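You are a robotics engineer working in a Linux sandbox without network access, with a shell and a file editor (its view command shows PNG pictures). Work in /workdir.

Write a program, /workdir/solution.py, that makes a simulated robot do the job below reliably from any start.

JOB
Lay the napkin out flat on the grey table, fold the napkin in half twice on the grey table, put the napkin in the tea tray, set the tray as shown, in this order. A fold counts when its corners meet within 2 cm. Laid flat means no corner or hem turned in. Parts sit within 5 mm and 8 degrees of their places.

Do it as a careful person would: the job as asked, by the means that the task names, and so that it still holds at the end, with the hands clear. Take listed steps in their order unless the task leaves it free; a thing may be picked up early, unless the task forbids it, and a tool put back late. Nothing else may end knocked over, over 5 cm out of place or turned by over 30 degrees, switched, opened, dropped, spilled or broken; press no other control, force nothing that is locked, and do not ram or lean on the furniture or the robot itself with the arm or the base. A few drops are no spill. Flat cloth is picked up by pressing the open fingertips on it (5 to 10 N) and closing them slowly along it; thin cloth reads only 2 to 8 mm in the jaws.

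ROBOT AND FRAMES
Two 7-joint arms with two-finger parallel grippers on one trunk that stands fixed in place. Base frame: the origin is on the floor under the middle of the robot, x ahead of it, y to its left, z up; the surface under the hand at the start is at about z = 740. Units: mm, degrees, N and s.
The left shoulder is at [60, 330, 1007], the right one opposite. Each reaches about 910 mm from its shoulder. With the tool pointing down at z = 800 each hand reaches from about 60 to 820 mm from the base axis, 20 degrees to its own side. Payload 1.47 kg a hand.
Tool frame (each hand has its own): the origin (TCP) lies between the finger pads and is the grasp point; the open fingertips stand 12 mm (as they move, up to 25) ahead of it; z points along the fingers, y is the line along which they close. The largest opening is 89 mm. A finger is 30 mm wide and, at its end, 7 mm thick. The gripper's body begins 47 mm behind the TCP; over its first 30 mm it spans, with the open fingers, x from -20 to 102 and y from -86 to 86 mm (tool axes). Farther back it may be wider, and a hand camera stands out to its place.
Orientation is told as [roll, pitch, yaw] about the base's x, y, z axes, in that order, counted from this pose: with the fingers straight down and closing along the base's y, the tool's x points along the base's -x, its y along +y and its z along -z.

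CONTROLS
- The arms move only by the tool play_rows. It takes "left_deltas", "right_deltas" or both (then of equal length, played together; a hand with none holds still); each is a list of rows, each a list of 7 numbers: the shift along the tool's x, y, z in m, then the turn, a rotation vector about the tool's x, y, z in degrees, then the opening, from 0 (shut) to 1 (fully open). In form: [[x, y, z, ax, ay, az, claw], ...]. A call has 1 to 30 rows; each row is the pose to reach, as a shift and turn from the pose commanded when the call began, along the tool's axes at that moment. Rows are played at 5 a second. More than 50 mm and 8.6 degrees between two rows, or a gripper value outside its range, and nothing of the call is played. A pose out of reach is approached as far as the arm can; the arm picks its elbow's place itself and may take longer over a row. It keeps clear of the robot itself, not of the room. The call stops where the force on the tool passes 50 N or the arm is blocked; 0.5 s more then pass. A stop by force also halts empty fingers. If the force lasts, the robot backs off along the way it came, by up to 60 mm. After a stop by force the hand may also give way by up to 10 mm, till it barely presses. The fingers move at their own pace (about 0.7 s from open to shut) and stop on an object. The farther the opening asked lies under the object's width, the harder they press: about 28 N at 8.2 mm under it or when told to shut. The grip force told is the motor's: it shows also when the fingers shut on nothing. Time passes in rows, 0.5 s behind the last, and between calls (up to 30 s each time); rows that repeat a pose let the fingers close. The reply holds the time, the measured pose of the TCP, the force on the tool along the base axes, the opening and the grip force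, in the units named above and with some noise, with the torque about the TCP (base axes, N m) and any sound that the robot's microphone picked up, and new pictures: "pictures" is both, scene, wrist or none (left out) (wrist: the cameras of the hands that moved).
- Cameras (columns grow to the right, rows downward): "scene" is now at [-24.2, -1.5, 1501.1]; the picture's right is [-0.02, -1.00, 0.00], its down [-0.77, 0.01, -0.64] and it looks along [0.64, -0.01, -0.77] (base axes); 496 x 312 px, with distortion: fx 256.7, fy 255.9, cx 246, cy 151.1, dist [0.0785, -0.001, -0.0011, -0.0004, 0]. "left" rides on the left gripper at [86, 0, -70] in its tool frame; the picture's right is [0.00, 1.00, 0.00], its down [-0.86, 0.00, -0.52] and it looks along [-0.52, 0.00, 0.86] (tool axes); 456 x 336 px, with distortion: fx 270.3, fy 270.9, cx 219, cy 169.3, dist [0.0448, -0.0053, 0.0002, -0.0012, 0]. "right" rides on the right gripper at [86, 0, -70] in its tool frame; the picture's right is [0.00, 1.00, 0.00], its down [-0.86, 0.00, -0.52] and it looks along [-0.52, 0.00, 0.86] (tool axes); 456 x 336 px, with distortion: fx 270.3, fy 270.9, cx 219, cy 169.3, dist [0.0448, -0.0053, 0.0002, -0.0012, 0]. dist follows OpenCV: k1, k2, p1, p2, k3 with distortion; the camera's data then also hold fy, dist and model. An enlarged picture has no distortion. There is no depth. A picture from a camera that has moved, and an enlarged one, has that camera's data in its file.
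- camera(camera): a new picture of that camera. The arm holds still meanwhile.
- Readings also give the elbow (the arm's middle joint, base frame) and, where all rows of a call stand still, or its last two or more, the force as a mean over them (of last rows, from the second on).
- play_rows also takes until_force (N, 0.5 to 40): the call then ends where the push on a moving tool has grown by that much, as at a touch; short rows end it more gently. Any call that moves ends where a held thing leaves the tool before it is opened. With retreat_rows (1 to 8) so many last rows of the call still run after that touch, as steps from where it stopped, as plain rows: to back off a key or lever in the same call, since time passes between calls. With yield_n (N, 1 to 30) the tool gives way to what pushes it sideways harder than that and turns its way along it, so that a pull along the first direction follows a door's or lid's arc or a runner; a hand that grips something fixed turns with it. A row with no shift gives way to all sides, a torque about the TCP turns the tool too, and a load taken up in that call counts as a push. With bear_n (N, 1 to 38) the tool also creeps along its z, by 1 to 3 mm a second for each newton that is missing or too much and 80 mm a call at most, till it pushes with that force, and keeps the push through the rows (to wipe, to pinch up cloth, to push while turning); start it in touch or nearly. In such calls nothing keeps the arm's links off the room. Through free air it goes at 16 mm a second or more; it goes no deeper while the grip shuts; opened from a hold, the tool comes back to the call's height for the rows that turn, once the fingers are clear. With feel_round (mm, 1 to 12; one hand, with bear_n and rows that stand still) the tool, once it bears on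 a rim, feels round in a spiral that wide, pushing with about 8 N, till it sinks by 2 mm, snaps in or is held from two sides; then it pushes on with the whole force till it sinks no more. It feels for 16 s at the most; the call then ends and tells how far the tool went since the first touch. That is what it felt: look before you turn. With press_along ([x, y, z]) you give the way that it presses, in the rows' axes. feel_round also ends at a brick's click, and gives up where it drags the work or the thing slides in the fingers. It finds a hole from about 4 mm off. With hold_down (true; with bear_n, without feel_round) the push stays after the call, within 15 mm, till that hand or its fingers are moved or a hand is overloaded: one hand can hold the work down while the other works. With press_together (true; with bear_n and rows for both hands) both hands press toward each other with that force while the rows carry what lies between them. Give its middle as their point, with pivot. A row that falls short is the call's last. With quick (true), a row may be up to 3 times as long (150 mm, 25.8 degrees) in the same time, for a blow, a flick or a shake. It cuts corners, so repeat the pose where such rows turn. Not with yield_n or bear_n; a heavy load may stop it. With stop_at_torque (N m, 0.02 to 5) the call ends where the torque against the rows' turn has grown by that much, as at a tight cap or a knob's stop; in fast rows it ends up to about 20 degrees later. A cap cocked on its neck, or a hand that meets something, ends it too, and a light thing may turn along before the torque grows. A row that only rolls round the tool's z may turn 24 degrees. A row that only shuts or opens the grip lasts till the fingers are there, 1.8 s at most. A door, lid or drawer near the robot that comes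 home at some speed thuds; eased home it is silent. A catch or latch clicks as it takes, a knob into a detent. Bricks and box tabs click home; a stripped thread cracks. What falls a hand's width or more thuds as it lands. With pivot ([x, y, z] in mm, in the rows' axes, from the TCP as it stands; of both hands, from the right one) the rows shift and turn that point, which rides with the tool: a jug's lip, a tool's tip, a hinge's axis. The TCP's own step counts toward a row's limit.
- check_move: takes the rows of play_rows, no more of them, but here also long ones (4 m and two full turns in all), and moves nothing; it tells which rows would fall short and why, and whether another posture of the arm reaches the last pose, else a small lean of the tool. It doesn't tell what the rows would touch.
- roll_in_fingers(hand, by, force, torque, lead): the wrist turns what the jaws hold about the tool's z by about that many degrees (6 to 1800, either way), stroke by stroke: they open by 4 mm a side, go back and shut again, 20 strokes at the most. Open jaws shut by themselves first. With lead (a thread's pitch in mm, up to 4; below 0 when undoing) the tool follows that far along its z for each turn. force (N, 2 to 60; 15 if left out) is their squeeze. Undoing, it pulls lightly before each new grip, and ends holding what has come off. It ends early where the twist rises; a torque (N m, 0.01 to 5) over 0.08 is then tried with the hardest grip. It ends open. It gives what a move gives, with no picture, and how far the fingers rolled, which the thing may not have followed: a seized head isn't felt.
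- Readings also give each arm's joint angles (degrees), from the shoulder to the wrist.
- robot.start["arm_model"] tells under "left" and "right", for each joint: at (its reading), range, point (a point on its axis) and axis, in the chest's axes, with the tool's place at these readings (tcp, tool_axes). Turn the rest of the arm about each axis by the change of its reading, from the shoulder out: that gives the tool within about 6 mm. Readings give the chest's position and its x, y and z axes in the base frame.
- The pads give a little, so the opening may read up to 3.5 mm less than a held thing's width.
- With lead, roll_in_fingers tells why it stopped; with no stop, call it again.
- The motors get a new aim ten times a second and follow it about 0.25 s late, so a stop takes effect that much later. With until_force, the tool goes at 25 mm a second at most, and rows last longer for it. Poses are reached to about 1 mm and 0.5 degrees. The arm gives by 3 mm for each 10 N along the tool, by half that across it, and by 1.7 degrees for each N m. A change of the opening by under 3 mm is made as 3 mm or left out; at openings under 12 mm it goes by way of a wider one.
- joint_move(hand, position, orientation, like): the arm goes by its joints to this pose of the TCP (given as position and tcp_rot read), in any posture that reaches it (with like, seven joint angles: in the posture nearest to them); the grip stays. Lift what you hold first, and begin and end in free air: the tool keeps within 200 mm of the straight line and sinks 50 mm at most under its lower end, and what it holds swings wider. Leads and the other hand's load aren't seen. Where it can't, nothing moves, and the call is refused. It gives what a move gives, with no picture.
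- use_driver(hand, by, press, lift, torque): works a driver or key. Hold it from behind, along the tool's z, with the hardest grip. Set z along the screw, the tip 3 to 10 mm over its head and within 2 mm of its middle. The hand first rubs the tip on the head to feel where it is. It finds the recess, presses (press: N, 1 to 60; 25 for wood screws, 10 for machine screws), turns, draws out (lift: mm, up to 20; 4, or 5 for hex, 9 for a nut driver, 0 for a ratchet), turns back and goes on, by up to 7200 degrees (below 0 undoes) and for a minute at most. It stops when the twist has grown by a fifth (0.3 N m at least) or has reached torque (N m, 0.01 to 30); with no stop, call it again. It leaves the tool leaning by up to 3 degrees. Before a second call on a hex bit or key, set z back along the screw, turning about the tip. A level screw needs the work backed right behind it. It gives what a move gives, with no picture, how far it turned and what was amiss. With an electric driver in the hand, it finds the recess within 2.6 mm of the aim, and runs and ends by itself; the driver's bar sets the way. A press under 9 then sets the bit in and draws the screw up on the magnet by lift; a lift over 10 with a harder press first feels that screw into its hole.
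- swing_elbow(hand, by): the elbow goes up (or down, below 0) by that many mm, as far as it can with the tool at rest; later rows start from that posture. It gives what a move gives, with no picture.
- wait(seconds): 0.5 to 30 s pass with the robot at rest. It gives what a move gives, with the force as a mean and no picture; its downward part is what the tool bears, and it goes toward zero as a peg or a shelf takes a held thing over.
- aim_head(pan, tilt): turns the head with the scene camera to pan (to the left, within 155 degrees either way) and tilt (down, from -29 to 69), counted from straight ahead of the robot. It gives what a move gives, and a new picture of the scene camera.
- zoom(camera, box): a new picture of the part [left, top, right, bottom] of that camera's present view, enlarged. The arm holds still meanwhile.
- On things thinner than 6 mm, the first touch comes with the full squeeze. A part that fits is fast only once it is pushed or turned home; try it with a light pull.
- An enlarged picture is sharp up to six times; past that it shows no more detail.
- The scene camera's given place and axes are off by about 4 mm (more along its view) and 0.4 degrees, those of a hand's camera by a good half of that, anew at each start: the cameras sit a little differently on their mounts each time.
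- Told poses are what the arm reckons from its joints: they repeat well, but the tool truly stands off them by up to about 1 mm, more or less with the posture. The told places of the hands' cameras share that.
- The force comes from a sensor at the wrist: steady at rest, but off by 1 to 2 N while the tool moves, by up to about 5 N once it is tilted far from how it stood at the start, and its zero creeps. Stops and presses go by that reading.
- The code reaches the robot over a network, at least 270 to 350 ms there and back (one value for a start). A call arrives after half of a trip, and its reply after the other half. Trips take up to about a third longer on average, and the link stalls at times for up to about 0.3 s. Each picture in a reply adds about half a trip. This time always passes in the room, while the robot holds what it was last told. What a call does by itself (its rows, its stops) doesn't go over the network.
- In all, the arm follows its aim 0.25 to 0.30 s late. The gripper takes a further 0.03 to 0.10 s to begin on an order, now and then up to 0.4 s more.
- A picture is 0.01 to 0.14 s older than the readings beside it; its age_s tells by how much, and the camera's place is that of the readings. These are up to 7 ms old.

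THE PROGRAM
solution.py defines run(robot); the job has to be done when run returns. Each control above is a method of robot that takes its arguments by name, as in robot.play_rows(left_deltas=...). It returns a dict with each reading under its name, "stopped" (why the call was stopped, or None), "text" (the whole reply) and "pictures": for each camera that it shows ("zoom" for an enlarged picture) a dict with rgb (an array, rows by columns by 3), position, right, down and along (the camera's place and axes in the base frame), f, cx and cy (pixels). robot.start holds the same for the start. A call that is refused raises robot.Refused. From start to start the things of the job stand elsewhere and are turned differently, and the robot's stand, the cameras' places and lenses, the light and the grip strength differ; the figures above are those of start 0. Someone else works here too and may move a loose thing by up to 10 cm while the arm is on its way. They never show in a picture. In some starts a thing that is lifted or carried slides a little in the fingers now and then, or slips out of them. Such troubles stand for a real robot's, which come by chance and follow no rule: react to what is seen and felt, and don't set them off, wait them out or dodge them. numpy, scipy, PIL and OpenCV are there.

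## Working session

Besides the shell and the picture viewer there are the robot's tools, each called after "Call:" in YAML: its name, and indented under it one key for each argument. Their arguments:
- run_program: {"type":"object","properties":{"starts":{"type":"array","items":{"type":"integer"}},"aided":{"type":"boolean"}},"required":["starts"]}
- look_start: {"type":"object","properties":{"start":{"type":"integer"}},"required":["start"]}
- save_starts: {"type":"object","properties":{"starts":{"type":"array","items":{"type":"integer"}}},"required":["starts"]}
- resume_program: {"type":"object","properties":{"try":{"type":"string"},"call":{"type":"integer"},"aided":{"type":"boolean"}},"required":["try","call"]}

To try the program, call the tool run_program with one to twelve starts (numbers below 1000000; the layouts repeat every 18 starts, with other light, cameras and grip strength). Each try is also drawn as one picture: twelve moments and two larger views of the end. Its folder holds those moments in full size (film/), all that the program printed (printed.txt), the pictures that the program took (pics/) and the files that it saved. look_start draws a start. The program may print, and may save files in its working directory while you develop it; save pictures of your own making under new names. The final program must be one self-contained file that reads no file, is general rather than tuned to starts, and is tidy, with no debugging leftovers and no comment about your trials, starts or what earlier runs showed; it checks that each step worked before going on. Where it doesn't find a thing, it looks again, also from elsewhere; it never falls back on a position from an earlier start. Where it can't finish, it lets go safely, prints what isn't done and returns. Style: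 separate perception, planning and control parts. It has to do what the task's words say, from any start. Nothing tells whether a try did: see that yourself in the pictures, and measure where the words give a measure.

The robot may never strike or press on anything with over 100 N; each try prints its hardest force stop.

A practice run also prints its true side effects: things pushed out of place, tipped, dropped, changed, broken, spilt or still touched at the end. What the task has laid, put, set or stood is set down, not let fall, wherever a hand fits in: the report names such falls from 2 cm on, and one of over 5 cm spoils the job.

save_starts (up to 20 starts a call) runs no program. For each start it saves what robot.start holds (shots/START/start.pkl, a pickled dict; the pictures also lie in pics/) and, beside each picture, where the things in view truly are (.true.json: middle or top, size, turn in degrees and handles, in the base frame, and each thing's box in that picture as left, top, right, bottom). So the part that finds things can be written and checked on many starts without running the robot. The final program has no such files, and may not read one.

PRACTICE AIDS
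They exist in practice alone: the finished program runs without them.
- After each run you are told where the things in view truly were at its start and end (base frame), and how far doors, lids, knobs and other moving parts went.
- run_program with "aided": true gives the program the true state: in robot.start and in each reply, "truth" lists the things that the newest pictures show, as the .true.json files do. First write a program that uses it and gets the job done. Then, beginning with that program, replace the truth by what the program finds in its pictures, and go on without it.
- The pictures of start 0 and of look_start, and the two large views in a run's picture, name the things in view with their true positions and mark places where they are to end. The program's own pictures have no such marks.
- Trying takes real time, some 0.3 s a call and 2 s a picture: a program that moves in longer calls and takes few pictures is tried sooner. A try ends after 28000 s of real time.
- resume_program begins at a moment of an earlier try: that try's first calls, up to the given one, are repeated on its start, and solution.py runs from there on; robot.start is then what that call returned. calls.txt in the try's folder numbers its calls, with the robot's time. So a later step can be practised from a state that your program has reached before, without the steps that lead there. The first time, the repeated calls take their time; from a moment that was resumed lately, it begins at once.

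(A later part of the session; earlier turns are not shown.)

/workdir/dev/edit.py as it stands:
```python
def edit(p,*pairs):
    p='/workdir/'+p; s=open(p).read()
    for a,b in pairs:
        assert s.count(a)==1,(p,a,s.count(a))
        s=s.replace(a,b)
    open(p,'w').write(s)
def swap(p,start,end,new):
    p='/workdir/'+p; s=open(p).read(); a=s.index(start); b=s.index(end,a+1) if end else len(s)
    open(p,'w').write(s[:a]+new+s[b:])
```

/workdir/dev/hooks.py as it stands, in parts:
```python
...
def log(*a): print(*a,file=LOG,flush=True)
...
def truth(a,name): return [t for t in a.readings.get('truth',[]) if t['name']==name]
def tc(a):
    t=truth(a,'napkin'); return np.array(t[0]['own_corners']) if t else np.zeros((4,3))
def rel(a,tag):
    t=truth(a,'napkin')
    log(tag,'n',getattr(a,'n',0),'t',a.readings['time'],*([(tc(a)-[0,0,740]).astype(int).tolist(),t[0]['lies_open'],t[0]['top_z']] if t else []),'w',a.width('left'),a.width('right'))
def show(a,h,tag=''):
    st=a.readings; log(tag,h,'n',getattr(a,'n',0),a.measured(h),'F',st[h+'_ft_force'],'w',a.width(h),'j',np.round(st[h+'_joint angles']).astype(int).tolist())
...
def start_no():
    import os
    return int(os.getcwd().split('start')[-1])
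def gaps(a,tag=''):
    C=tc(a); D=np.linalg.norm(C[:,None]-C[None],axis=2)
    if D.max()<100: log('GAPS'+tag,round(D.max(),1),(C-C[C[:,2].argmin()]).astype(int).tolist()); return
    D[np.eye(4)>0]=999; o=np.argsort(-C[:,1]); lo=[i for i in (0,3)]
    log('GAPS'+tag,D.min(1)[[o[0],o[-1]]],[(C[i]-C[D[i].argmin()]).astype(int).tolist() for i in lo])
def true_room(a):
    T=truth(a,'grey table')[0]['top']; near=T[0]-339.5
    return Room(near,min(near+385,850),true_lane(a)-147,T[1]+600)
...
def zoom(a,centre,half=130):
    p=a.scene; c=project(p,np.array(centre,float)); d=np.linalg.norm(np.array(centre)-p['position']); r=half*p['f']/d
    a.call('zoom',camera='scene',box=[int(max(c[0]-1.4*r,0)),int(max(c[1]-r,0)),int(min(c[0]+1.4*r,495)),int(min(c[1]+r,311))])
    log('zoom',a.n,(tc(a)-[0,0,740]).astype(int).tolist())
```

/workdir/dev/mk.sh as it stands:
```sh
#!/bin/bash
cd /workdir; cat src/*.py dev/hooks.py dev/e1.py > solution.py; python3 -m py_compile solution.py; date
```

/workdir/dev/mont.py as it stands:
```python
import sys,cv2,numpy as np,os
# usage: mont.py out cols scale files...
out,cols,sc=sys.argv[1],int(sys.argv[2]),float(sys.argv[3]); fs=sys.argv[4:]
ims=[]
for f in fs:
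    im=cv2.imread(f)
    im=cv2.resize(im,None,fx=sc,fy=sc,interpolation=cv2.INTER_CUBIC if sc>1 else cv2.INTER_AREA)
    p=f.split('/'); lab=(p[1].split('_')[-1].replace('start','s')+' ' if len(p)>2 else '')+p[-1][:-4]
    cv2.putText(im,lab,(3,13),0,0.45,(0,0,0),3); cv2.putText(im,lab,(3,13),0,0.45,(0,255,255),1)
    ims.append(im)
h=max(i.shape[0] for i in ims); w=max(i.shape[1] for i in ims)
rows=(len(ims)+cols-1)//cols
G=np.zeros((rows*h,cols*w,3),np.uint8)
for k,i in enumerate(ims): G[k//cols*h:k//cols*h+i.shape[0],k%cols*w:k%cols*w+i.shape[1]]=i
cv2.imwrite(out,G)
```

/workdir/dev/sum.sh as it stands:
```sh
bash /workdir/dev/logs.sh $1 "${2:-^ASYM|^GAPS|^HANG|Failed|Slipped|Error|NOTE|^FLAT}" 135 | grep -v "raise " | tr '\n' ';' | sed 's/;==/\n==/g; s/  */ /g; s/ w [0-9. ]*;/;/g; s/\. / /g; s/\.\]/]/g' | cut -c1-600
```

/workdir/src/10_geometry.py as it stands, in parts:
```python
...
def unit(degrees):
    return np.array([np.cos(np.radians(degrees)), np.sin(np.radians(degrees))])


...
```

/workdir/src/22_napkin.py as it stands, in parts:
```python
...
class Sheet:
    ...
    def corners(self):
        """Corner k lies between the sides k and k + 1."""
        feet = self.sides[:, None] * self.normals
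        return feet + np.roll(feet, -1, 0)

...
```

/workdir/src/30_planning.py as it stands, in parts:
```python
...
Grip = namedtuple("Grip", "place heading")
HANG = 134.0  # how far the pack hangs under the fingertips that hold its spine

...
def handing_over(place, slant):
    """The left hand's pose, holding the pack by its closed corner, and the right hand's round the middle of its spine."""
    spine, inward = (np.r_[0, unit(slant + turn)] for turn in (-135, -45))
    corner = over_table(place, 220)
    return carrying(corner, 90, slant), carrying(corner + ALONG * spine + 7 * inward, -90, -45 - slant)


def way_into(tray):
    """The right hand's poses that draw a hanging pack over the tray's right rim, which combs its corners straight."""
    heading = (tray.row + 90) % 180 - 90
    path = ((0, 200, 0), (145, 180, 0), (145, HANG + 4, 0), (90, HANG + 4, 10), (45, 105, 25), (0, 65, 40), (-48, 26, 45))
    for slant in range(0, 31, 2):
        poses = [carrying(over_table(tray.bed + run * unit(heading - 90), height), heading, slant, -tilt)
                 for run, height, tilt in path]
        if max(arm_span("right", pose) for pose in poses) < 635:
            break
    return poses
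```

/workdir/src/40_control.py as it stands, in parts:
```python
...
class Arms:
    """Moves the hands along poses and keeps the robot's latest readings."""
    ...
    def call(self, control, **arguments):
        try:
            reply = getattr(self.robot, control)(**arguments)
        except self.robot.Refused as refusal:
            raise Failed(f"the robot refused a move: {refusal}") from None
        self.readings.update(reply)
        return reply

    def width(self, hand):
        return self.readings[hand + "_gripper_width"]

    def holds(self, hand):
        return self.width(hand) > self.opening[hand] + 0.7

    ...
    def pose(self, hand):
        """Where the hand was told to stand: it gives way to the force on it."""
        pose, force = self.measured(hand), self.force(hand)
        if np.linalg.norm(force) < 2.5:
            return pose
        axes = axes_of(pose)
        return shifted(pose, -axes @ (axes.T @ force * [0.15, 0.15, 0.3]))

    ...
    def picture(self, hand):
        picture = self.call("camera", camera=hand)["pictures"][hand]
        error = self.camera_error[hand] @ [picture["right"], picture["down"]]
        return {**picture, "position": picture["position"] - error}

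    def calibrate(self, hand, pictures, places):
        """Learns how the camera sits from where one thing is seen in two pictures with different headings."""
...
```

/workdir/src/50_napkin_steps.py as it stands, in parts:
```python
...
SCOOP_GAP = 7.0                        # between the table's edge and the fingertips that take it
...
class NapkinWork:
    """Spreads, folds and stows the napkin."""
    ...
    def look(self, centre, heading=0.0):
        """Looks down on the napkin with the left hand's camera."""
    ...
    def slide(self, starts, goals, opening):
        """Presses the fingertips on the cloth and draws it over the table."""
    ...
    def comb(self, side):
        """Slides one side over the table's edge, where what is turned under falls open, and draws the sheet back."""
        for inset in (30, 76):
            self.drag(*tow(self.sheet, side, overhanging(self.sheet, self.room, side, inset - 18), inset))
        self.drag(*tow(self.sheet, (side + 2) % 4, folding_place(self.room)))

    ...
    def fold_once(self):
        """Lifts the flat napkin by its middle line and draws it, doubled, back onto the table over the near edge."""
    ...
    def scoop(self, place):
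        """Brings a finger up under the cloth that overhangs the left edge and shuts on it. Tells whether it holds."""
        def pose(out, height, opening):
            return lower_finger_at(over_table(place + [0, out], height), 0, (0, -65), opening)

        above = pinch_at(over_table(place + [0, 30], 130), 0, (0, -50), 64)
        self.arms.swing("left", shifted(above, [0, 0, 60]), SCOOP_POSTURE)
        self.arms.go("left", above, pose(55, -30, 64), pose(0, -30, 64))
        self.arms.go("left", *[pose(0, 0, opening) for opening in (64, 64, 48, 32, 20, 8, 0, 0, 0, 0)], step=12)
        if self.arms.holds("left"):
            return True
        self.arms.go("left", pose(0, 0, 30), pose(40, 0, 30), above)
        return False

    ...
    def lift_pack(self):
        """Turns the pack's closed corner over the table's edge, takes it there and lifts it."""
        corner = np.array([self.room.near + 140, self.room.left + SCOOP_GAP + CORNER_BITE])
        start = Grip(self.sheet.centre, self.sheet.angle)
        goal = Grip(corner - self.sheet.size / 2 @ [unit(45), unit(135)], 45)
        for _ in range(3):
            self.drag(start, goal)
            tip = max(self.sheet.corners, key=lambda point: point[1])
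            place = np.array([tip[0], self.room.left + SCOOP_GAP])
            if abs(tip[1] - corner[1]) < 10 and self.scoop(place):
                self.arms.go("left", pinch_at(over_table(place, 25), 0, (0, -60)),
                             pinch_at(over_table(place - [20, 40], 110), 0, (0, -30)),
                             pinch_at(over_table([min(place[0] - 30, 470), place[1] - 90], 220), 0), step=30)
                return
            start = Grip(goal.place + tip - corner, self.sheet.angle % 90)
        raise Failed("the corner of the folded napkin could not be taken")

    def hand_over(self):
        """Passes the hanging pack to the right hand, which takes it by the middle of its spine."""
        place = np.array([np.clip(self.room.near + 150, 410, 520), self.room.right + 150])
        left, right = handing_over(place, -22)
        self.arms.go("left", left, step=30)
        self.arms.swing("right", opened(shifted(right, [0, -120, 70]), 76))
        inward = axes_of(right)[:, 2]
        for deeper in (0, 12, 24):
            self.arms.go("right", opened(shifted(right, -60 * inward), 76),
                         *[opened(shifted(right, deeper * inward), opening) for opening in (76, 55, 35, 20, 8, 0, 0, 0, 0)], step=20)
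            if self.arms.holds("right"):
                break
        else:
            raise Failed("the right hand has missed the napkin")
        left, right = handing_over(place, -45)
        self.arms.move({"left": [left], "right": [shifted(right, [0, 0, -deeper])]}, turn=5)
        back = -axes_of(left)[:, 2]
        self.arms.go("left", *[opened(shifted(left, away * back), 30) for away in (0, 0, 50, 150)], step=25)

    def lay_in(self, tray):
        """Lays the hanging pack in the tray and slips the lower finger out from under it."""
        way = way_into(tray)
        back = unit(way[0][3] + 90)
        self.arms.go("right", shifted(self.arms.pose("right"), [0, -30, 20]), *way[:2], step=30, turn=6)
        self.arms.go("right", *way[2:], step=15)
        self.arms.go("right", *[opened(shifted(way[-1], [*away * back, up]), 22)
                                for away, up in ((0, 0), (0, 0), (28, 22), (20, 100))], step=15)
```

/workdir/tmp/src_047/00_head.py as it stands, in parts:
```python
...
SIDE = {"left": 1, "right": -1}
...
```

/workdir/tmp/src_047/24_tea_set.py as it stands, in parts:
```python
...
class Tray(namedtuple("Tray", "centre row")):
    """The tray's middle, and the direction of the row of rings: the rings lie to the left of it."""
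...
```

```bash
cd /workdir && grep -E "^room|^FLAT|^lift_pack|^hand_over|^scoop|^lay_in" runs/051_start{165,172,177}/log.txt | cut -c1-170 | sed 's/runs.051_start//; s/, /,/g'; sed -n '128,140p' runs/051_start165/calls.txt | cut -c1-120
cat > dev/e1.py <<'EOF'
ALONG=66
def scene(a): a.scene=a.call('camera',camera='scene')['pictures']['scene']
@guarded
def run(robot):
    a=Arms(robot); w=NapkinWork(a); scene(a); w.room=true_room(a); s=start_no()
    if s==177:
        w.look(tc(a).mean(0)[:2]); S=w.sheet
        for inset,run_ in ((14,0),(30,8)):
            st={'left':Grip(S.corners[1]+inset*unit(-45+S.angle),90),'right':Grip(S.corners[2]+inset*unit(45+S.angle),90)}
            go={h:Grip(st[h].place+[0,SIDE[h]*run_],90) for h in st}
            w.slide(st,go,20); rel(a,'ironed'); w.look(S.centre)
    if s==172:
        w.look(tc(a).mean(0)[:2]); w.calibrate()
        _m=Arms.move
        def move(s,ways,**k):
            r=_m(s,ways,**k)
            if k.get('step')==20: zoom(a,a.pose('left')[:3]-[40,0,20],110); show(a,'left')
            return r
        Arms.move=move
        w.fold_once(); gaps(a,'1')
    if s==165:
        _m=Arms.move
        def move(s,ways,**k):
            r=_m(s,ways,**k); zoom(a,tc(a).mean(0)+[0,0,70],150); a.picture('right'); return r
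        Arms.move=move
        w.hand_over()
EOF
bash dev/mk.sh
```

```text
165/log.txt:room [266. 651.  30. 513.] [260. 646.  26. 515.]
165/log.txt:FLAT 82 [292. 295. 293. 294.] [5. 1. 1. 5.]
165/log.txt:scoop True n 111 t 251.7 [[289,534,10],[292,536,2],[290,240,2],[290,238,6]] 0.5 752.0 w 2.6 89.0
165/log.txt:scoop True n 131 t 298.0 [[404,335,4],[403,339,5],[399,339,2],[400,337,4]] 0.26 754.0 w 3.5 89.0
165/log.txt:lift_pack n 132 t 300.9 [[373,411,39],[374,402,44],[371,418,41],[372,414,40]] 0.09 988.0 w 2.9 89.0
165/log.txt:hand_over n 138 t 324.9 [[398,92,67],[420,111,66],[405,60,96],[401,89,79]] 0.1 974.0 w 30.1 1.9
165/log.txt:lay_in n 142 t 340.8 [[556,-405,10],[541,-399,7],[587,-375,6],[556,-393,8]] 0.27 780.0 w 30.1 22.1
172/log.txt:room [311. 696. -77. 366.] [310. 696. -77. 365.]
172/log.txt:FLAT 82 [289. 293. 296. 291.] [7. 1. 1. 1.]
172/log.txt:scoop True n 111 t 241.6 [[336,381,12],[359,391,5],[337,97,1],[336,89,1]] 0.51 754.0 w 2.4 88.8
172/log.txt:scoop True n 131 t 286.1 [[447,192,5],[463,203,10],[441,196,1],[448,190,1]] 0.27 757.0 w 3.5 88.8
172/log.txt:lift_pack n 132 t 289.1 [[415,265,40],[423,255,48],[407,281,42],[416,282,38]] 0.09 985.0 w 3.2 88.8
172/log.txt:hand_over n 138 t 316.5 [[464,-25,84],[455,1,81],[445,-46,100],[442,-36,90]] 0.09 983.0 w 30.0 2.7
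172/log.txt:lay_in n 142 t 331.3 [[655,-562,6],[617,-563,6],[677,-542,10],[662,-556,17]] 0.25 780.0 w 30.0 21.9
177/log.txt:room [311. 696.  -9. 514.] [310. 696.  -8. 515.]
177/log.txt:FLAT 62 [294. 294. 287. 281.] [ 1.  1.  1. 11.]
177/log.txt:scoop True n 91 t 209.1 [[336,538,6],[341,542,-2],[332,246,1],[342,252,12]] 0.52 752.0 w 2.7 88.8
177/log.txt:scoop True n 111 t 253.8 [[449,344,16],[450,346,16],[443,345,1],[445,357,12]] 0.27 757.0 w 3.5 88.8
177/log.txt:lift_pack n 112 t 256.6 [[413,416,38],[417,406,42],[415,429,41],[414,419,46]] 0.09 987.0 w 2.7 88.8
177/log.txt:hand_over n 118 t 284.5 [[457,36,79],[467,52,81],[442,29,89],[450,35,89]] 0.08 981.0 w 29.7 3.2
177/log.txt:lay_in n 122 t 298.9 [[632,-431,7],[622,-426,6],[641,-422,14],[635,-424,6]] 0.26 771.0 w 29.7 21.9
128 289.9 s joint_move
129 292.2 s play_rows
130 294.7 s play_rows
131 298.0 s play_rows
132 300.9 s play_rows
133 304.2 s play_rows
134 308.5 s joint_move
135 309.9 s play_rows
136 320.2 s play_rows
137 322.2 s play_rows
138 324.9 s play_rows
139 331.2 s play_rows
140 331.5 s zoom
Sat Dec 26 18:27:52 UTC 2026
```

Call:
resume_program:
  try: "051_start177"
  call: 62
  aided: true

```text
start 177: the program ran to its end; ended at 171 s after 17 calls; force stops 0; side effects: none; picture: runs/052_start177/film.png
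truly, at the start (base frame, mm): napkin middle [566.0, 354.0, 758.0], its own corners [[534.0, 374.0, 741.0], [585.0, 439.0, 748.0], [691.0, 336.0, 741.0], [519.0, 277.0, 741.0]], 33% lying open; grey table top [650.0, -85.0, 740.0], turned 90.0 degrees; tea tray top [598.0, -349.0, 745.0], turned -88.0 degrees; tea tray middle [596.0, -299.0, 749.0], turned -88.0 degrees; red saucer middle [406.0, -66.0, 752.0], turned 90.0 degrees; green tea beaker middle [408.0, -279.0, 774.0], turned -156.0 degrees; red saucer middle [396.0, -193.0, 756.0], turned -91.0 degrees; green tea beaker middle [416.0, -488.0, 765.0], turned 171.0 degrees; copper tea caddy middle [408.0, -416.0, 779.0], turned 85.0 degrees; cup board middle [395.0, -257.0, 744.0], turned -91.0 degrees
truly, at the end (base frame, mm): napkin middle [464.0, 136.0, 741.0], its own corners [[316.0, 281.0, 741.0], [609.0, 285.0, 741.0], [612.0, -7.0, 741.0], [326.0, -6.0, 748.0]], 99% lying open; grey table top [650.0, -85.0, 740.0], turned 90.0 degrees; tea tray top [598.0, -349.0, 745.0], turned -88.0 degrees; tea tray middle [596.0, -299.0, 749.0], turned -88.0 degrees; red saucer middle [406.0, -66.0, 752.0], turned 90.0 degrees; green tea beaker middle [408.0, -279.0, 774.0], turned -156.0 degrees; red saucer middle [396.0, -193.0, 756.0], turned -91.0 degrees; green tea beaker middle [416.0, -488.0, 765.0], turned 171.0 degrees; copper tea caddy middle [408.0, -416.0, 779.0], turned 85.0 degrees; cup board middle [395.0, -257.0, 744.0], turned -91.0 degrees
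```

Call:
resume_program:
  try: "051_start172"
  call: 82
  aided: true

```text
start 172: the program ran to its end; ended at 220 s after 24 calls; force stops 0; side effects: none; picture: runs/053_start172/film.png
truly, at the start (base frame, mm): napkin middle [531.0, 195.0, 758.0], its own corners [[509.0, 224.0, 741.0], [587.0, 261.0, 759.0], [638.0, 106.0, 741.0], [457.0, 156.0, 742.0]], 34% lying open; grey table top [650.0, -235.0, 740.0], turned 90.0 degrees; tea tray top [604.0, -490.0, 745.0], turned -90.0 degrees; tea tray middle [605.0, -440.0, 749.0], turned -90.0 degrees; red saucer middle [407.0, -214.0, 752.0], turned 100.0 degrees; green tea beaker middle [392.0, -418.0, 774.0], turned -90.0 degrees; red saucer middle [392.0, -346.0, 756.0], turned -90.0 degrees; green tea beaker middle [415.0, -486.0, 774.0], turned -94.0 degrees; copper tea caddy middle [430.0, -632.0, 770.0], turned -152.0 degrees; cup board middle [392.0, -410.0, 744.0], turned -90.0 degrees
truly, at the end (base frame, mm): napkin middle [434.0, 70.0, 741.0], its own corners [[366.0, 216.0, 747.0], [366.0, 219.0, 741.0], [365.0, -76.0, 741.0], [364.0, -77.0, 742.0]], 49% lying open; grey table top [650.0, -235.0, 740.0], turned 90.0 degrees; tea tray top [604.0, -490.0, 745.0], turned -90.0 degrees; tea tray middle [605.0, -440.0, 749.0], turned -90.0 degrees; red saucer middle [407.0, -214.0, 752.0], turned 100.0 degrees; green tea beaker middle [392.0, -418.0, 774.0], turned -90.0 degrees; red saucer middle [392.0, -346.0, 756.0], turned -90.0 degrees; green tea beaker middle [415.0, -486.0, 774.0], turned -94.0 degrees; copper tea caddy middle [430.0, -632.0, 770.0], turned -152.0 degrees; cup board middle [392.0, -410.0, 744.0], turned -90.0 degrees
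```

Call:
resume_program:
  try: "051_start165"
  call: 132
  aided: true

```text
start 165: the program ran to its end; ended at 330 s after 17 calls; force stops 0; side effects: tt cloth is still touched; picture: runs/054_start165/film.png
truly, at the start (base frame, mm): napkin middle [423.0, 373.0, 759.0], its own corners [[384.0, 388.0, 741.0], [456.0, 447.0, 746.0], [547.0, 358.0, 755.0], [359.0, 281.0, 741.0]], 33% lying open; grey table top [600.0, -85.0, 740.0], turned 90.0 degrees; tea tray top [528.0, -315.0, 745.0], turned -90.0 degrees; tea tray middle [528.0, -265.0, 749.0], turned -90.0 degrees; red saucer middle [530.0, -32.0, 747.0], turned -64.0 degrees; green tea beaker middle [342.0, -268.0, 774.0], turned -90.0 degrees; red saucer middle [342.0, -196.0, 756.0], turned -90.0 degrees; green tea beaker middle [360.0, -370.0, 774.0], turned 72.0 degrees; copper tea caddy middle [386.0, -475.0, 770.0], turned 126.0 degrees; cup board middle [342.0, -260.0, 744.0], turned -90.0 degrees; tea tray leaflet middle [793.0, 39.0, 873.0], turned -94.0 degrees
truly, at the end (base frame, mm): napkin middle [410.0, 133.0, 894.0], its own corners [[392.0, 71.0, 818.0], [401.0, 105.0, 809.0], [400.0, 52.0, 838.0], [395.0, 70.0, 823.0]], 10% lying open; grey table top [600.0, -85.0, 740.0], turned 90.0 degrees; tea tray top [528.0, -315.0, 745.0], turned -90.0 degrees; tea tray middle [528.0, -265.0, 749.0], turned -90.0 degrees; red saucer middle [530.0, -32.0, 747.0], turned -64.0 degrees; green tea beaker middle [342.0, -268.0, 774.0], turned -90.0 degrees; red saucer middle [342.0, -196.0, 756.0], turned -90.0 degrees; green tea beaker middle [360.0, -370.0, 774.0], turned 72.0 degrees; copper tea caddy middle [386.0, -475.0, 770.0], turned 126.0 degrees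; tea tray leaflet middle [793.0, 39.0, 873.0], turned -94.0 degrees; cup board middle [342.0, -260.0, 744.0], turned -90.0 degrees
```

```bash
cd /workdir && for r in 052 053 054; do cut -c1-150 runs/${r}_*/log.txt | sed 's/, /,/g' | grep -v ^sheet; done; ls runs/053*/pics runs/054*/pics | tr '\n' ' '; python3 dev/mont.py tmp/a.png 4 0.62 runs/053*/pics/*zoom.png runs/054*/pics/*zoom.png $(ls runs/054*/pics/*right.png | tail -5)
```

```text
look n 3 t 139.3 [[315,278,1],[609,286,1],[612,-8,1],[325,-3,11]] 0.99 751.0 w 88.8 88.8
ironed n 6 t 148.2 [[315,278,1],[609,286,1],[612,-8,1],[326,-2,10]] 0.99 750.0 w 20.0 20.0
look n 10 t 155.1 [[315,278,1],[609,286,1],[612,-8,1],[326,-2,10]] 0.99 750.0 w 88.8 88.8
ironed n 13 t 163.1 [[316,281,1],[609,285,1],[612,-7,1],[326,-6,8]] 0.99 748.0 w 20.0 19.7
look n 17 t 169.9 [[316,281,1],[609,285,1],[612,-7,1],[326,-6,8]] 0.99 748.0 w 88.8 88.8
look n 3 t 173.4 [[340,241,7],[629,244,1],[630,-49,1],[334,-50,1]] 0.98 750.0 w 88.8 88.8
look n 5 t 177.7 [[340,241,7],[629,244,1],[630,-49,1],[334,-50,1]] 0.98 750.0 w 88.8 88.8
look n 7 t 182.0 [[340,241,7],[629,244,1],[630,-49,1],[334,-50,1]] 0.98 750.0 w 88.8 88.8
look n 9 t 184.0 [[340,241,7],[629,244,1],[630,-49,1],[334,-50,1]] 0.98 750.0 w 88.8 88.8
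ASYM 15 true [1. 1.] seen [4,9] w 1.9 1.9
zoom 18 [[366,216,8],[366,219,1],[365,-76,1],[364,-77,2]]
 left n 18 [503.8 205.1 774.7  90.2 -18.    0.    0. ] F [-0.1,-0.8,0.4] w 1.9 j [20,28,-6,112,8,58,98]
zoom 20 [[366,216,7],[366,219,1],[365,-76,1],[364,-77,2]]
 left n 20 [489.6 204.8 883.9  90.1 -10.3  -0.3  40. ] F [0.3,-0.4,0.1] w 40.5 j [22,9,-8,119,5,62,102]
look n 24 t 219.5 [[366,216,7],[366,219,1],[365,-76,1],[364,-77,2]] 0.49 750.0 w 88.8 88.8
GAPS1 [6.7 1.7] [[0,-3,6],[-1,-1,1]]
zoom 3 [[410,119,51],[415,128,56],[407,120,54],[407,122,52]]
zoom 7 [[408,120,51],[413,129,55],[405,120,55],[405,122,52]]
zoom 10 [[385,142,52],[393,144,60],[386,107,62],[385,128,56]]
zoom 13 [[390,93,72],[396,109,75],[402,56,96],[394,80,79]]
zoom 16 [[392,71,78],[401,105,69],[400,52,98],[395,70,84]]
hand_over n 17 t 329.2 [[392,71,78],[401,105,69],[400,52,98],[395,70,83]] 0.1 970.0 w 30.1 1.9
runs/053_start172/pics: 106_left.json 106_left.png 107_scene.json 107_scene.png 109_left.json 109_left.png 111_left.json 111_left.png 114_left.json 114_left.png 116_left.json 116_left.png 122_left.json 122_left.png 123_right.json 123_right.png 127_zoom.json 127_zoom.png 129_zoom.json 129_zoom.png 134_left.json 134_left.png  runs/054_start165/pics: 165_scene.json 165_scene.png 167_zoom.json 167_zoom.png 168_right.json 168_right.png 171_zoom.json 171_zoom.png 172_right.json 172_right.png 175_zoom.json 175_zoom.png 176_right.json 176_right.png 178_zoom.json 178_zoom.png 179_right.json 179_right.png 181_zoom.json 181_zoom.png 182_right.json 182_right.png 
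```

View /workdir/tmp/a.png

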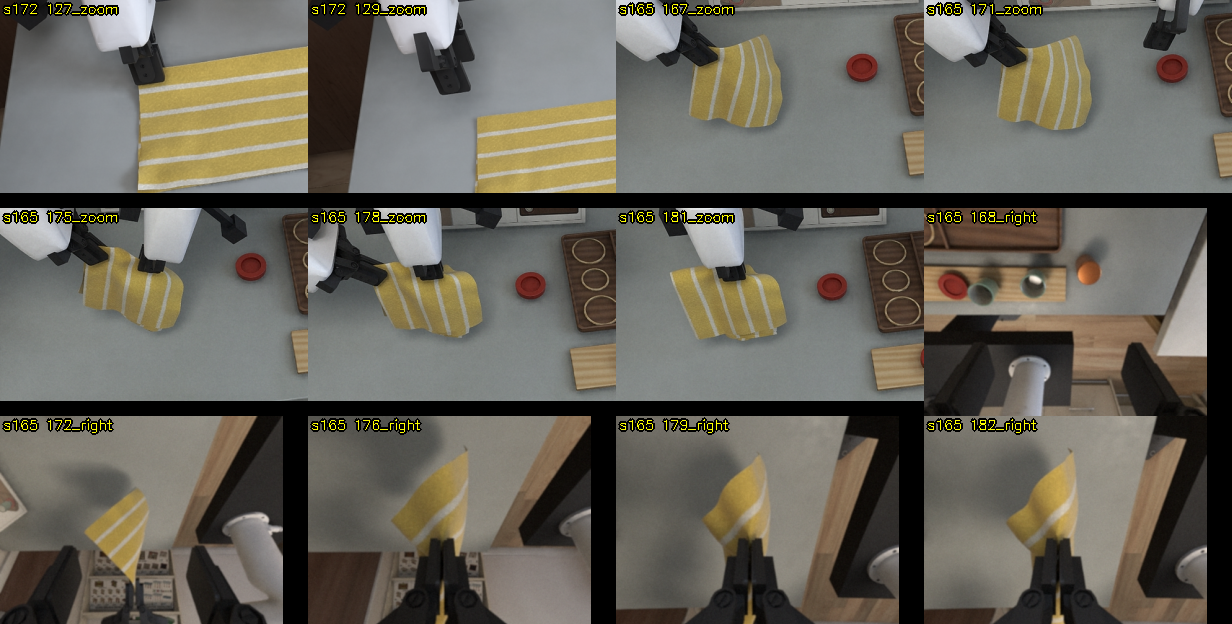

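```bash
cd /workdir && for d in runs/051_start* runs/048_start* runs/047_start*; do h=$(grep "^hand_over" $d/log.txt | sed 's/.* w //'); g=$(grep "^GAPS3" $d/log.txt | cut -d' ' -f2); g2=$(grep "^GAPS2" $d/log.txt | cut -d' ' -f2); l=$(grep "^lift_pack" $d/log.txt | sed 's/.* w //' | cut -d' ' -f1); [ -n "$h" ] && echo "${d#runs/} left $l hand $h g2 $g2 g3 $g"; done; grep -A22 "def hand_over" tmp/src_047/50_napkin_steps.py; grep -A8 "def handing_over" tmp/src_047/30_planning.py
```

```text
051_start163 left 2.8 hand 30.0 3.2 g2 9.9 g3 10.1
051_start164 left 2.7 hand 30.0 2.7 g2 9.0 g3 14.4
051_start165 left 2.9 hand 30.1 1.9 g2 7.1 g3 51.9
051_start166 left 2.8 hand 29.5 4.8 g2 6.2 g3 12.8
051_start167 left 2.9 hand 29.5 2.9 g2 11.6 g3 10.5
051_start172 left 3.2 hand 30.0 2.7 g2 26.2 g3 63.7
051_start177 left 2.7 hand 29.7 3.2 g2 16.4 g3 21.0
051_start178 left 2.8 hand 29.5 2.8 g2 10.3 g3 12.8
051_start179 left 2.9 hand 29.9 3.6 g2 8.8 g3 7.1
048_start147 left 3.1 hand 30.3 3.1 g2 9.5 g3 22.2
048_start150 left 2.9 hand 29.9 2.9 g2 10.4 g3 38.3
048_start151 left 2.9 hand 30.0 2.9 g2 10.4 g3 19.1
048_start153 left 2.9 hand 29.5 2.9 g2 8.1 g3 19.7
048_start154 left 3.1 hand 30.0 3.1 g2 10.0 g3 33.7
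048_start155 left 2.7 hand 29.6 3.0 g2 12.4 g3 20.6
048_start161 left 2.9 hand 30.0 3.1 g2 16.8 g3 30.4
    def hand_over(self):
        """Passes the hanging pack to the right hand, which takes the middle of its spine from above."""
        middle = np.array([np.clip(self.room.near + 150, 410, 520), self.room.right + 100])
        left = carrying(over_table(middle + [0, 51], 190), 90, -45)
        right = carrying(over_table(middle, 183), -90, 0)
        self.arms.go("left", left, step=30)
        self.arms.swing("right", opened(shifted(right, [0, -120, 70]), 60))
        self.arms.go("right", opened(shifted(right, [0, 0, 55]), 60),
                     *[opened(right, opening) for opening in (60, 40, 20, 8, 0, 0, 0)], step=20)
        if not self.arms.holds("right"):
            raise Failed("the right hand has missed the napkin")
        self.arms.go("left", *[opened(shifted(left, [0, aside, up]), 30)
                               for aside, up in ((0, 0), (0, 0), (35, 35), (160, 90))], step=25)

    def lay_in(self, tray):
        """Lays the hanging pack in the tray and slips the lower finger out from under it."""
        way = way_into(tray)
        back = -unit(way[0][3] + 90)
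        self.arms.go("right", shifted(self.arms.pose("right"), [0, -30, 50]), way[0], step=30)
        self.arms.go("right", *way[1:], step=20)
        self.arms.go("right", *[opened(shifted(way[-1], [*away * back, up]), 22)
                                for away, up in ((0, 0), (0, 0), (28, 22), (30, 100))], step=15)
```

```bash
cd /workdir && cp -r src tmp/src_051 && python3 - <<'EOF'
exec(open('dev/edit.py').read())
edit('src/30_planning.py',
("HANG = 134.0  # how far the pack hangs under the fingertips that hold its spine","HANG = 126.0  # how far the pack hangs under the fingertips that hold its spine"),
("corner + ALONG * spine + 7 * inward","corner + 60 * spine + 15 * inward"))
edit('src/50_napkin_steps.py',
("left, right = handing_over(place, -22)","left, right = handing_over(place, SLANT)"),
("""for deeper in (0, 12, 24):""","""for deeper in (0, 10, 20):"""),
("""            if self.arms.holds("right"):
                break""","""            if self.arms.width("right") > 0.8 * self.arms.width("left"):
                break"""),
("pose(55, -30, 64), pose(0, -30, 64)","pose(48, -30, 64), pose(0, -30, 64)"),
("self.room.near + 140, self.room.left + SCOOP_GAP","self.room.near + 105, self.room.left + SCOOP_GAP"),
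("""        for inset in (30, 76):
""","""        flap = max(self.sheet.bluntness[side - 1], self.sheet.bluntness[side])
        for inset in (30, np.clip(52 + 2 * flap, 76, 120)):
"""),
("((0, 0), (0, 0), (28, 22), (20, 100))","((0, 0), (0, 0), (36, 26), (28, 100))"),
)
EOF
cat > dev/e1.py <<'EOF'
SLANT=0
def scene(a): a.scene=a.call('camera',camera='scene')['pictures']['scene']
@guarded
def run(robot):
    a=Arms(robot); w=NapkinWork(a); scene(a); w.room=true_room(a); s=start_no()
    tr=[t for t in a.readings['truth'] if t['name']=='tea tray' and 'centre' in t][0]; T=Tray(np.array(tr['centre'][:2]),tr['yaw']+90)
    _m=Arms.move
    def move(s,ways,**k):
        r=_m(s,ways,**k); zoom(a,tc(a).mean(0)+[0,0,60],150); show(a,'right'); return r
    Arms.move=move
    w.hand_over(); w.lay_in(T); gaps(a,'3'); log(np.array(truth(a,'napkin')[0]['centre'][:2])-T.bed)
EOF
bash dev/mk.sh
```

```text
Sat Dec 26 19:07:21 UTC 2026
```

Call:
resume_program:
  try: "051_start165"
  call: 132
  aided: true

```text
start 165: the program ran to its end; ended at 338 s after 18 calls; force stops 0; side effects: none; picture: runs/055_start165/film.png
truly, at the start (base frame, mm): napkin middle [423.0, 373.0, 759.0], its own corners [[384.0, 388.0, 741.0], [456.0, 447.0, 746.0], [547.0, 358.0, 755.0], [359.0, 281.0, 741.0]], 33% lying open; grey table top [600.0, -85.0, 740.0], turned 90.0 degrees; tea tray top [528.0, -315.0, 745.0], turned -90.0 degrees; tea tray middle [528.0, -265.0, 749.0], turned -90.0 degrees; red saucer middle [530.0, -32.0, 747.0], turned -64.0 degrees; green tea beaker middle [342.0, -268.0, 774.0], turned -90.0 degrees; red saucer middle [342.0, -196.0, 756.0], turned -90.0 degrees; green tea beaker middle [360.0, -370.0, 774.0], turned 72.0 degrees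; copper tea caddy middle [386.0, -475.0, 770.0], turned 126.0 degrees; cup board middle [342.0, -260.0, 744.0], turned -90.0 degrees; tea tray leaflet middle [793.0, 39.0, 873.0], turned -94.0 degrees
truly, at the end (base frame, mm): napkin middle [525.0, -298.0, 750.0], its own corners [[593.0, -368.0, 746.0], [584.0, -334.0, 746.0], [597.0, -367.0, 746.0], [592.0, -370.0, 746.0]], 27% lying open; tea tray top [528.0, -315.0, 745.0], turned -90.0 degrees; tea tray middle [528.0, -265.0, 749.0], turned -90.0 degrees; red saucer middle [530.0, -32.0, 747.0], turned -64.0 degrees; green tea beaker middle [342.0, -268.0, 774.0], turned -90.0 degrees; red saucer middle [342.0, -196.0, 756.0], turned -90.0 degrees; green tea beaker middle [360.0, -370.0, 774.0], turned 72.0 degrees; copper tea caddy middle [386.0, -475.0, 770.0], turned 126.0 degrees; cup board middle [342.0, -260.0, 744.0], turned -90.0 degrees; tea tray leaflet middle [793.0, 39.0, 873.0], turned -94.0 degrees
```

```bash
cd /workdir && cut -c1-150 runs/055_*/log.txt | sed 's/, /,/g' | grep -v ^sheet; python3 dev/mont.py tmp/a.png 4 0.62 runs/055*/pics/*zoom.png
```

```text
zoom 3 [[412,167,40],[422,167,45],[407,164,43],[408,166,41]]
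 right n 3 [ 399.6 -419.7 1029.6    0.1   -0.1    0.1   89. ] F [-0.2,0.1,0.1] w 89.0 j [4,-26,-15,130,-7,75,-8]
zoom 6 [[413,167,40],[424,168,45],[409,164,43],[410,167,41]]
 right n 6 [410.5   7.  994.5 -90.2   0.   44.9  76. ] F [0.0,-0.2,0.6] w 76.2 j [76,-15,-41,136,47,38,90]
zoom 8 [[410,167,40],[421,168,45],[406,165,44],[408,168,42]]
 right n 8 [410.3 126.9 924.4 -89.7   0.   45.3   0. ] F [0.6,-0.2,0.5] w 3.2 j [81,12,-36,123,78,37,75]
zoom 10 [[419,46,97],[440,58,101],[411,45,102],[413,46,98]]
 right n 10 [410.4 115.1 970.5 -90.1  -0.   -0.2   0. ] F [0.1,1.1,0.0] w 3.2 j [91,26,-48,92,20,72,129]
zoom 12 [[418,43,98],[439,56,101],[412,43,103],[413,44,99]]
 right n 12 [410.3 115.4 970.4 -90.   -0.   -0.2   0. ] F [-0.4,0.0,0.0] w 3.2 j [91,26,-48,92,20,72,129]
hand_over n 12 t 322.6 [[418,43,98],[439,56,101],[412,43,103],[413,44,99]] 0.06 986.0 w 30.1 3.2
zoom 14 [[596,-446,70],[578,-428,73],[598,-452,75],[596,-451,71]]
 right n 14 [ 528.8 -459.2  943.6   -0.1    0.3   -0.     0. ] F [-0.1,-0.2,0.2] w 2.9 j [54,14,-74,116,16,61,-27]
zoom 16 [[593,-367,6],[584,-334,6],[599,-366,6],[592,-369,6]]
 right n 16 [ 526.4 -249.3  783.7    0.4   -0.2  -44.9    0. ] F [-0.2,-0.3,0.1] w 2.9 j [81,58,-62,112,10,56,17]
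zoom 18 [[593,-368,6],[584,-334,6],[597,-367,6],[592,-370,6]]
 right n 18 [ 527.5 -221.7  884.2    0.2    0.2  -44.9   22. ] F [0.1,-0.1,-0.2] w 22.1 j [87,51,-71,108,5,69,15]
lay_in n 18 t 337.7 [[593,-368,6],[584,-334,6],[597,-367,6],[592,-370,6]] 0.27 763.0 w 30.1 22.1
GAPS3 36.9 [[0,0,0],[-9,34,0],[4,1,0],[-1,-2,0]]
[-3. 17.]
```

View /workdir/tmp/a.png

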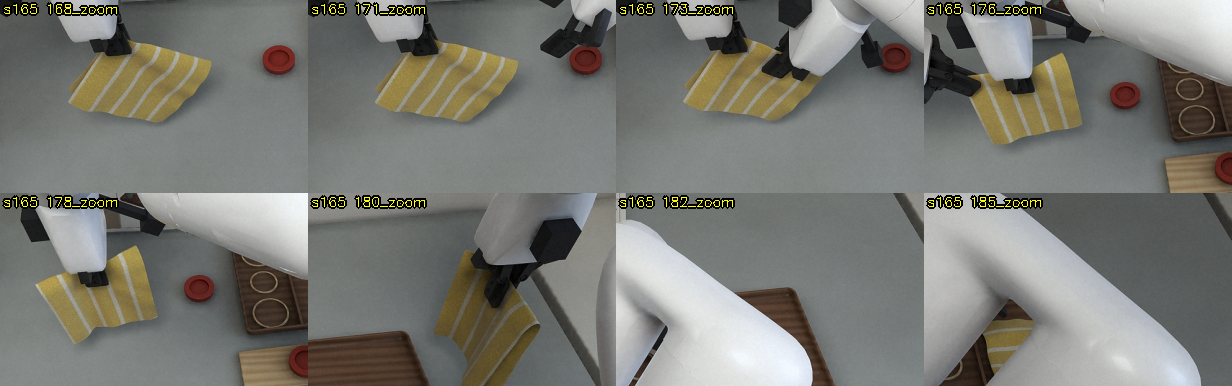

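```bash
cd /workdir && bash dev/sum.sh 048 "^GAPS3|^hand_over|^HANG" | grep GAPS3 | cut -c1-220; bash dev/sum.sh 051 "^GAPS3|^HANG" | grep GAPS3 | cut -c1-220; grep -A12 "def way_into" tmp/src_047/30_planning.py
```

```text
== 147;hand_over n 81 t 205.8 [[411,126,53],[426,130,58],[406,120,55],[411,129,54]] 0.09 984.0;GAPS3 22.2 [[1,3,1],[-5,-1,2],[13,-14,3],[0,0,0]]
== 150;hand_over n 96 t 249.6 [[474,70,42],[489,68,47],[468,60,42],[472,69,39]] 0.1 967.0;GAPS3 38.3 [[0,0,0],[0,1,4],[9,-36,0],[4,-8,0]]
== 151;hand_over n 104 t 247.2 [[463,16,57],[474,18,60],[455,16,60],[454,20,56]] 0.08 984.0;GAPS3 19.1 [[0,0,0],[-4,-1,3],[7,-15,0],[-12,-13,0]]
== 153;hand_over n 104 t 248.2 [[422,26,50],[427,23,55],[415,23,56],[423,31,51]] 0.09 979.0;GAPS3 19.7 [[0,0,0],[0,-4,3],[6,-16,0],[-4,1,0]]
== 154;hand_over n 193 t 462.6 [[456,67,47],[460,65,49],[442,50,48],[437,59,53]] 0.1 973.0;GAPS3 33.7 [[-9,25,13],[-9,24,14],[0,0,0],[-26,-1,0]]
== 155;hand_over n 102 t 252.1 [[520,73,52],[527,77,57],[506,76,53],[508,79,51]] 0.08 981.0;GAPS3 20.6 [[0,0,0],[-6,-1,4],[3,-16,0],[-16,-13,0]]
== 161;hand_over n 175 t 443.7 [[413,30,55],[415,26,58],[390,26,55],[392,34,55]] 0.1 979.0;GAPS3 30.4 [[9,22,19],[10,19,20],[11,14,6],[0,0,0]];
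== 163;HANG [[49,-6,-122],[47,1,-116],[47,-16,-117],[48,-10,-120]];GAPS3 10.1 [[0,0,0],[0,7,0],[-2,0,2],[-1,-3,1]]
== 164;HANG [[51,-14,-130],[48,5,-126],[56,-34,-120],[47,-31,-129]];GAPS3 14.4 [[0,-6,4],[0,0,0],[11,3,6],[2,-7,6]]
== 165;HANG [[20,-18,-146],[0,3,-145],[53,-13,-115],[20,-14,-134]];GAPS3 51.9 [[-31,-30,4],[-46,-24,1],[0,0,0],[-31,-18,2]]
== 166;HANG [[47,-2,-140],[39,10,-138],[55,-16,-132],[49,-13,-140]];GAPS3 12.8 [[0,0,0],[-5,3,0],[7,7,2],[1,-1,2]]
== 167;HANG [[36,-13,-135],[30,4,-131],[33,-17,-133],[31,-18,-137]];GAPS3 10.5 [[0,-9,2],[0,0,0],[3,-5,3],[-1,-10,3]]
== 172;HANG [[42,15,-129],[12,-4,-135],[70,-7,-113],[55,-8,-125]];GAPS3 63.7 [[0,0,0],[-38,-1,0],[22,20,4],[7,6,11]]
== 177;HANG [[37,-2,-133],[19,12,-131],[44,-21,-124],[37,-12,-123]];GAPS3 21.0 [[10,-5,1],[0,0,0],[19,4,8],[13,2,0]]
== 178;HANG [[51,-1,-136],[55,7,-128],[56,-19,-124],[48,-10,-133]];GAPS3 12.8 [[-4,-9,1],[0,0,0],[3,0,3],[-6,-9,2]]
== 179;HANG [[44,-2,-130],[41,4,-127],[37,-30,-127],[38,-29,-128]];GAPS3 7.1 [[0,0,0],[0,5,0],[-1,0,2],[-1,-2,1]];
def way_into(tray):
    """The right hand's poses that draw a hanging pack over the rings and lay it in its compartment."""
    heading = (tray.row + 90) % 180 - 90
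    path = ((150, 230, 0), (130, 165, 15), (70, 125, 25), (0, 65, 40), (-48, 26, 45))
    for slant in range(0, 31, 3):
        poses = [carrying(over_table(tray.bed + run * unit(heading + 90), height), heading, slant, tilt)
                 for run, height, tilt in path]
        if max(arm_span("right", pose) for pose in poses) < 625:
            break
    return poses
```

```bash
cd /workdir && python3 - <<'EOF'
exec(open('dev/edit.py').read())
edit('src/30_planning.py',
("HANG = 126.0","HANG = 110.0"),
("path = ((0, 200, 0), (145, 180, 0), (145, HANG + 4, 0), (90, HANG + 4, 10), (45, 105, 25), (0, 65, 40), (-48, 26, 45))",
 """path = ((0, 200, 0), (165, 175, 0), (165, HANG + 12, 0), (120, HANG - 2, 5), (75, HANG - 8, 15), (35, 85, 28),
            (-5, 55, 40), (-42, 26, 45))"""))
EOF
cat > dev/e1.py <<'EOF'
SLANT=0
def scene(a): a.scene=a.call('camera',camera='scene')['pictures']['scene']
@guarded
def run(robot):
    a=Arms(robot); w=NapkinWork(a); w.room=true_room(a); s=start_no()
    tr=[t for t in a.readings['truth'] if t['name']=='tea tray' and 'centre' in t][0]; T=Tray(np.array(tr['centre'][:2]),tr['yaw']+90)
    w.hand_over(); 
    _g=Arms.go
    def go(s,h,*poses,**k):
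        if len(poses)==6:
            for p in poses: r=_g(s,h,p,**k); log((tc(a)-np.r_[T.bed,740]).astype(int).tolist())
            return r
        return _g(s,h,*poses,**k)
    Arms.go=go
    w.lay_in(T); gaps(a,'3'); log(np.array(truth(a,'napkin')[0]['centre'][:2])-T.bed)
EOF
bash dev/mk.sh
```

```text
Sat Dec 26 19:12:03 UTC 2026
```

Call:
resume_program:
  try: "051_start165"
  call: 132
  aided: true

```text
start 165: the program ran to its end; ended at 343 s after 14 calls; force stops 0; side effects: none; picture: runs/056_start165/film.png
truly, at the start (base frame, mm): napkin middle [423.0, 373.0, 759.0], its own corners [[384.0, 388.0, 741.0], [456.0, 447.0, 746.0], [547.0, 358.0, 755.0], [359.0, 281.0, 741.0]], 33% lying open; grey table top [600.0, -85.0, 740.0], turned 90.0 degrees; tea tray top [528.0, -315.0, 745.0], turned -90.0 degrees; tea tray middle [528.0, -265.0, 749.0], turned -90.0 degrees; red saucer middle [530.0, -32.0, 747.0], turned -64.0 degrees; green tea beaker middle [342.0, -268.0, 774.0], turned -90.0 degrees; red saucer middle [342.0, -196.0, 756.0], turned -90.0 degrees; green tea beaker middle [360.0, -370.0, 774.0], turned 72.0 degrees; copper tea caddy middle [386.0, -475.0, 770.0], turned 126.0 degrees; cup board middle [342.0, -260.0, 744.0], turned -90.0 degrees; tea tray leaflet middle [793.0, 39.0, 873.0], turned -94.0 degrees
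truly, at the end (base frame, mm): napkin middle [526.0, -305.0, 747.0], its own corners [[599.0, -375.0, 747.0], [596.0, -370.0, 746.0], [599.0, -371.0, 748.0], [598.0, -375.0, 748.0]], 27% lying open; tea tray top [528.0, -315.0, 745.0], turned -90.0 degrees; tea tray middle [528.0, -265.0, 749.0], turned -90.0 degrees; red saucer middle [530.0, -32.0, 747.0], turned -64.0 degrees; green tea beaker middle [342.0, -268.0, 774.0], turned -90.0 degrees; red saucer middle [342.0, -196.0, 756.0], turned -90.0 degrees; green tea beaker middle [360.0, -370.0, 774.0], turned 72.0 degrees; copper tea caddy middle [386.0, -475.0, 770.0], turned 126.0 degrees; cup board middle [342.0, -260.0, 744.0], turned -90.0 degrees; tea tray leaflet middle [793.0, 39.0, 873.0], turned -94.0 degrees
```

```bash
cd /workdir && cut -c1-150 runs/056_*/log.txt | sed 's/, /,/g' | grep -v ^sheet
```

```text
hand_over n 6 t 324.5 [[416,45,96],[437,57,99],[410,45,100],[414,46,96]] 0.05 984.0 w 30.1 3.2
[[69,-160,12],[56,-140,15],[70,-166,17],[68,-164,13]]
[[68,-121,1],[62,-114,3],[68,-121,3],[66,-122,0]]
[[70,-122,5],[66,-118,9],[72,-120,9],[69,-123,6]]
[[72,-89,7],[68,-83,6],[74,-86,8],[71,-90,7]]
[[71,-77,7],[68,-71,6],[73,-74,8],[70,-78,8]]
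[[71,-60,7],[68,-55,6],[73,-57,8],[70,-60,8]]
lay_in n 14 t 343.2 [[599,-375,7],[596,-370,6],[599,-371,8],[598,-375,8]] 0.27 756.0 w 30.1 22.1
GAPS3 5.9 [[3,-5,1],[0,0,0],[3,-1,2],[2,-5,2]]
[-2. 10.]
```

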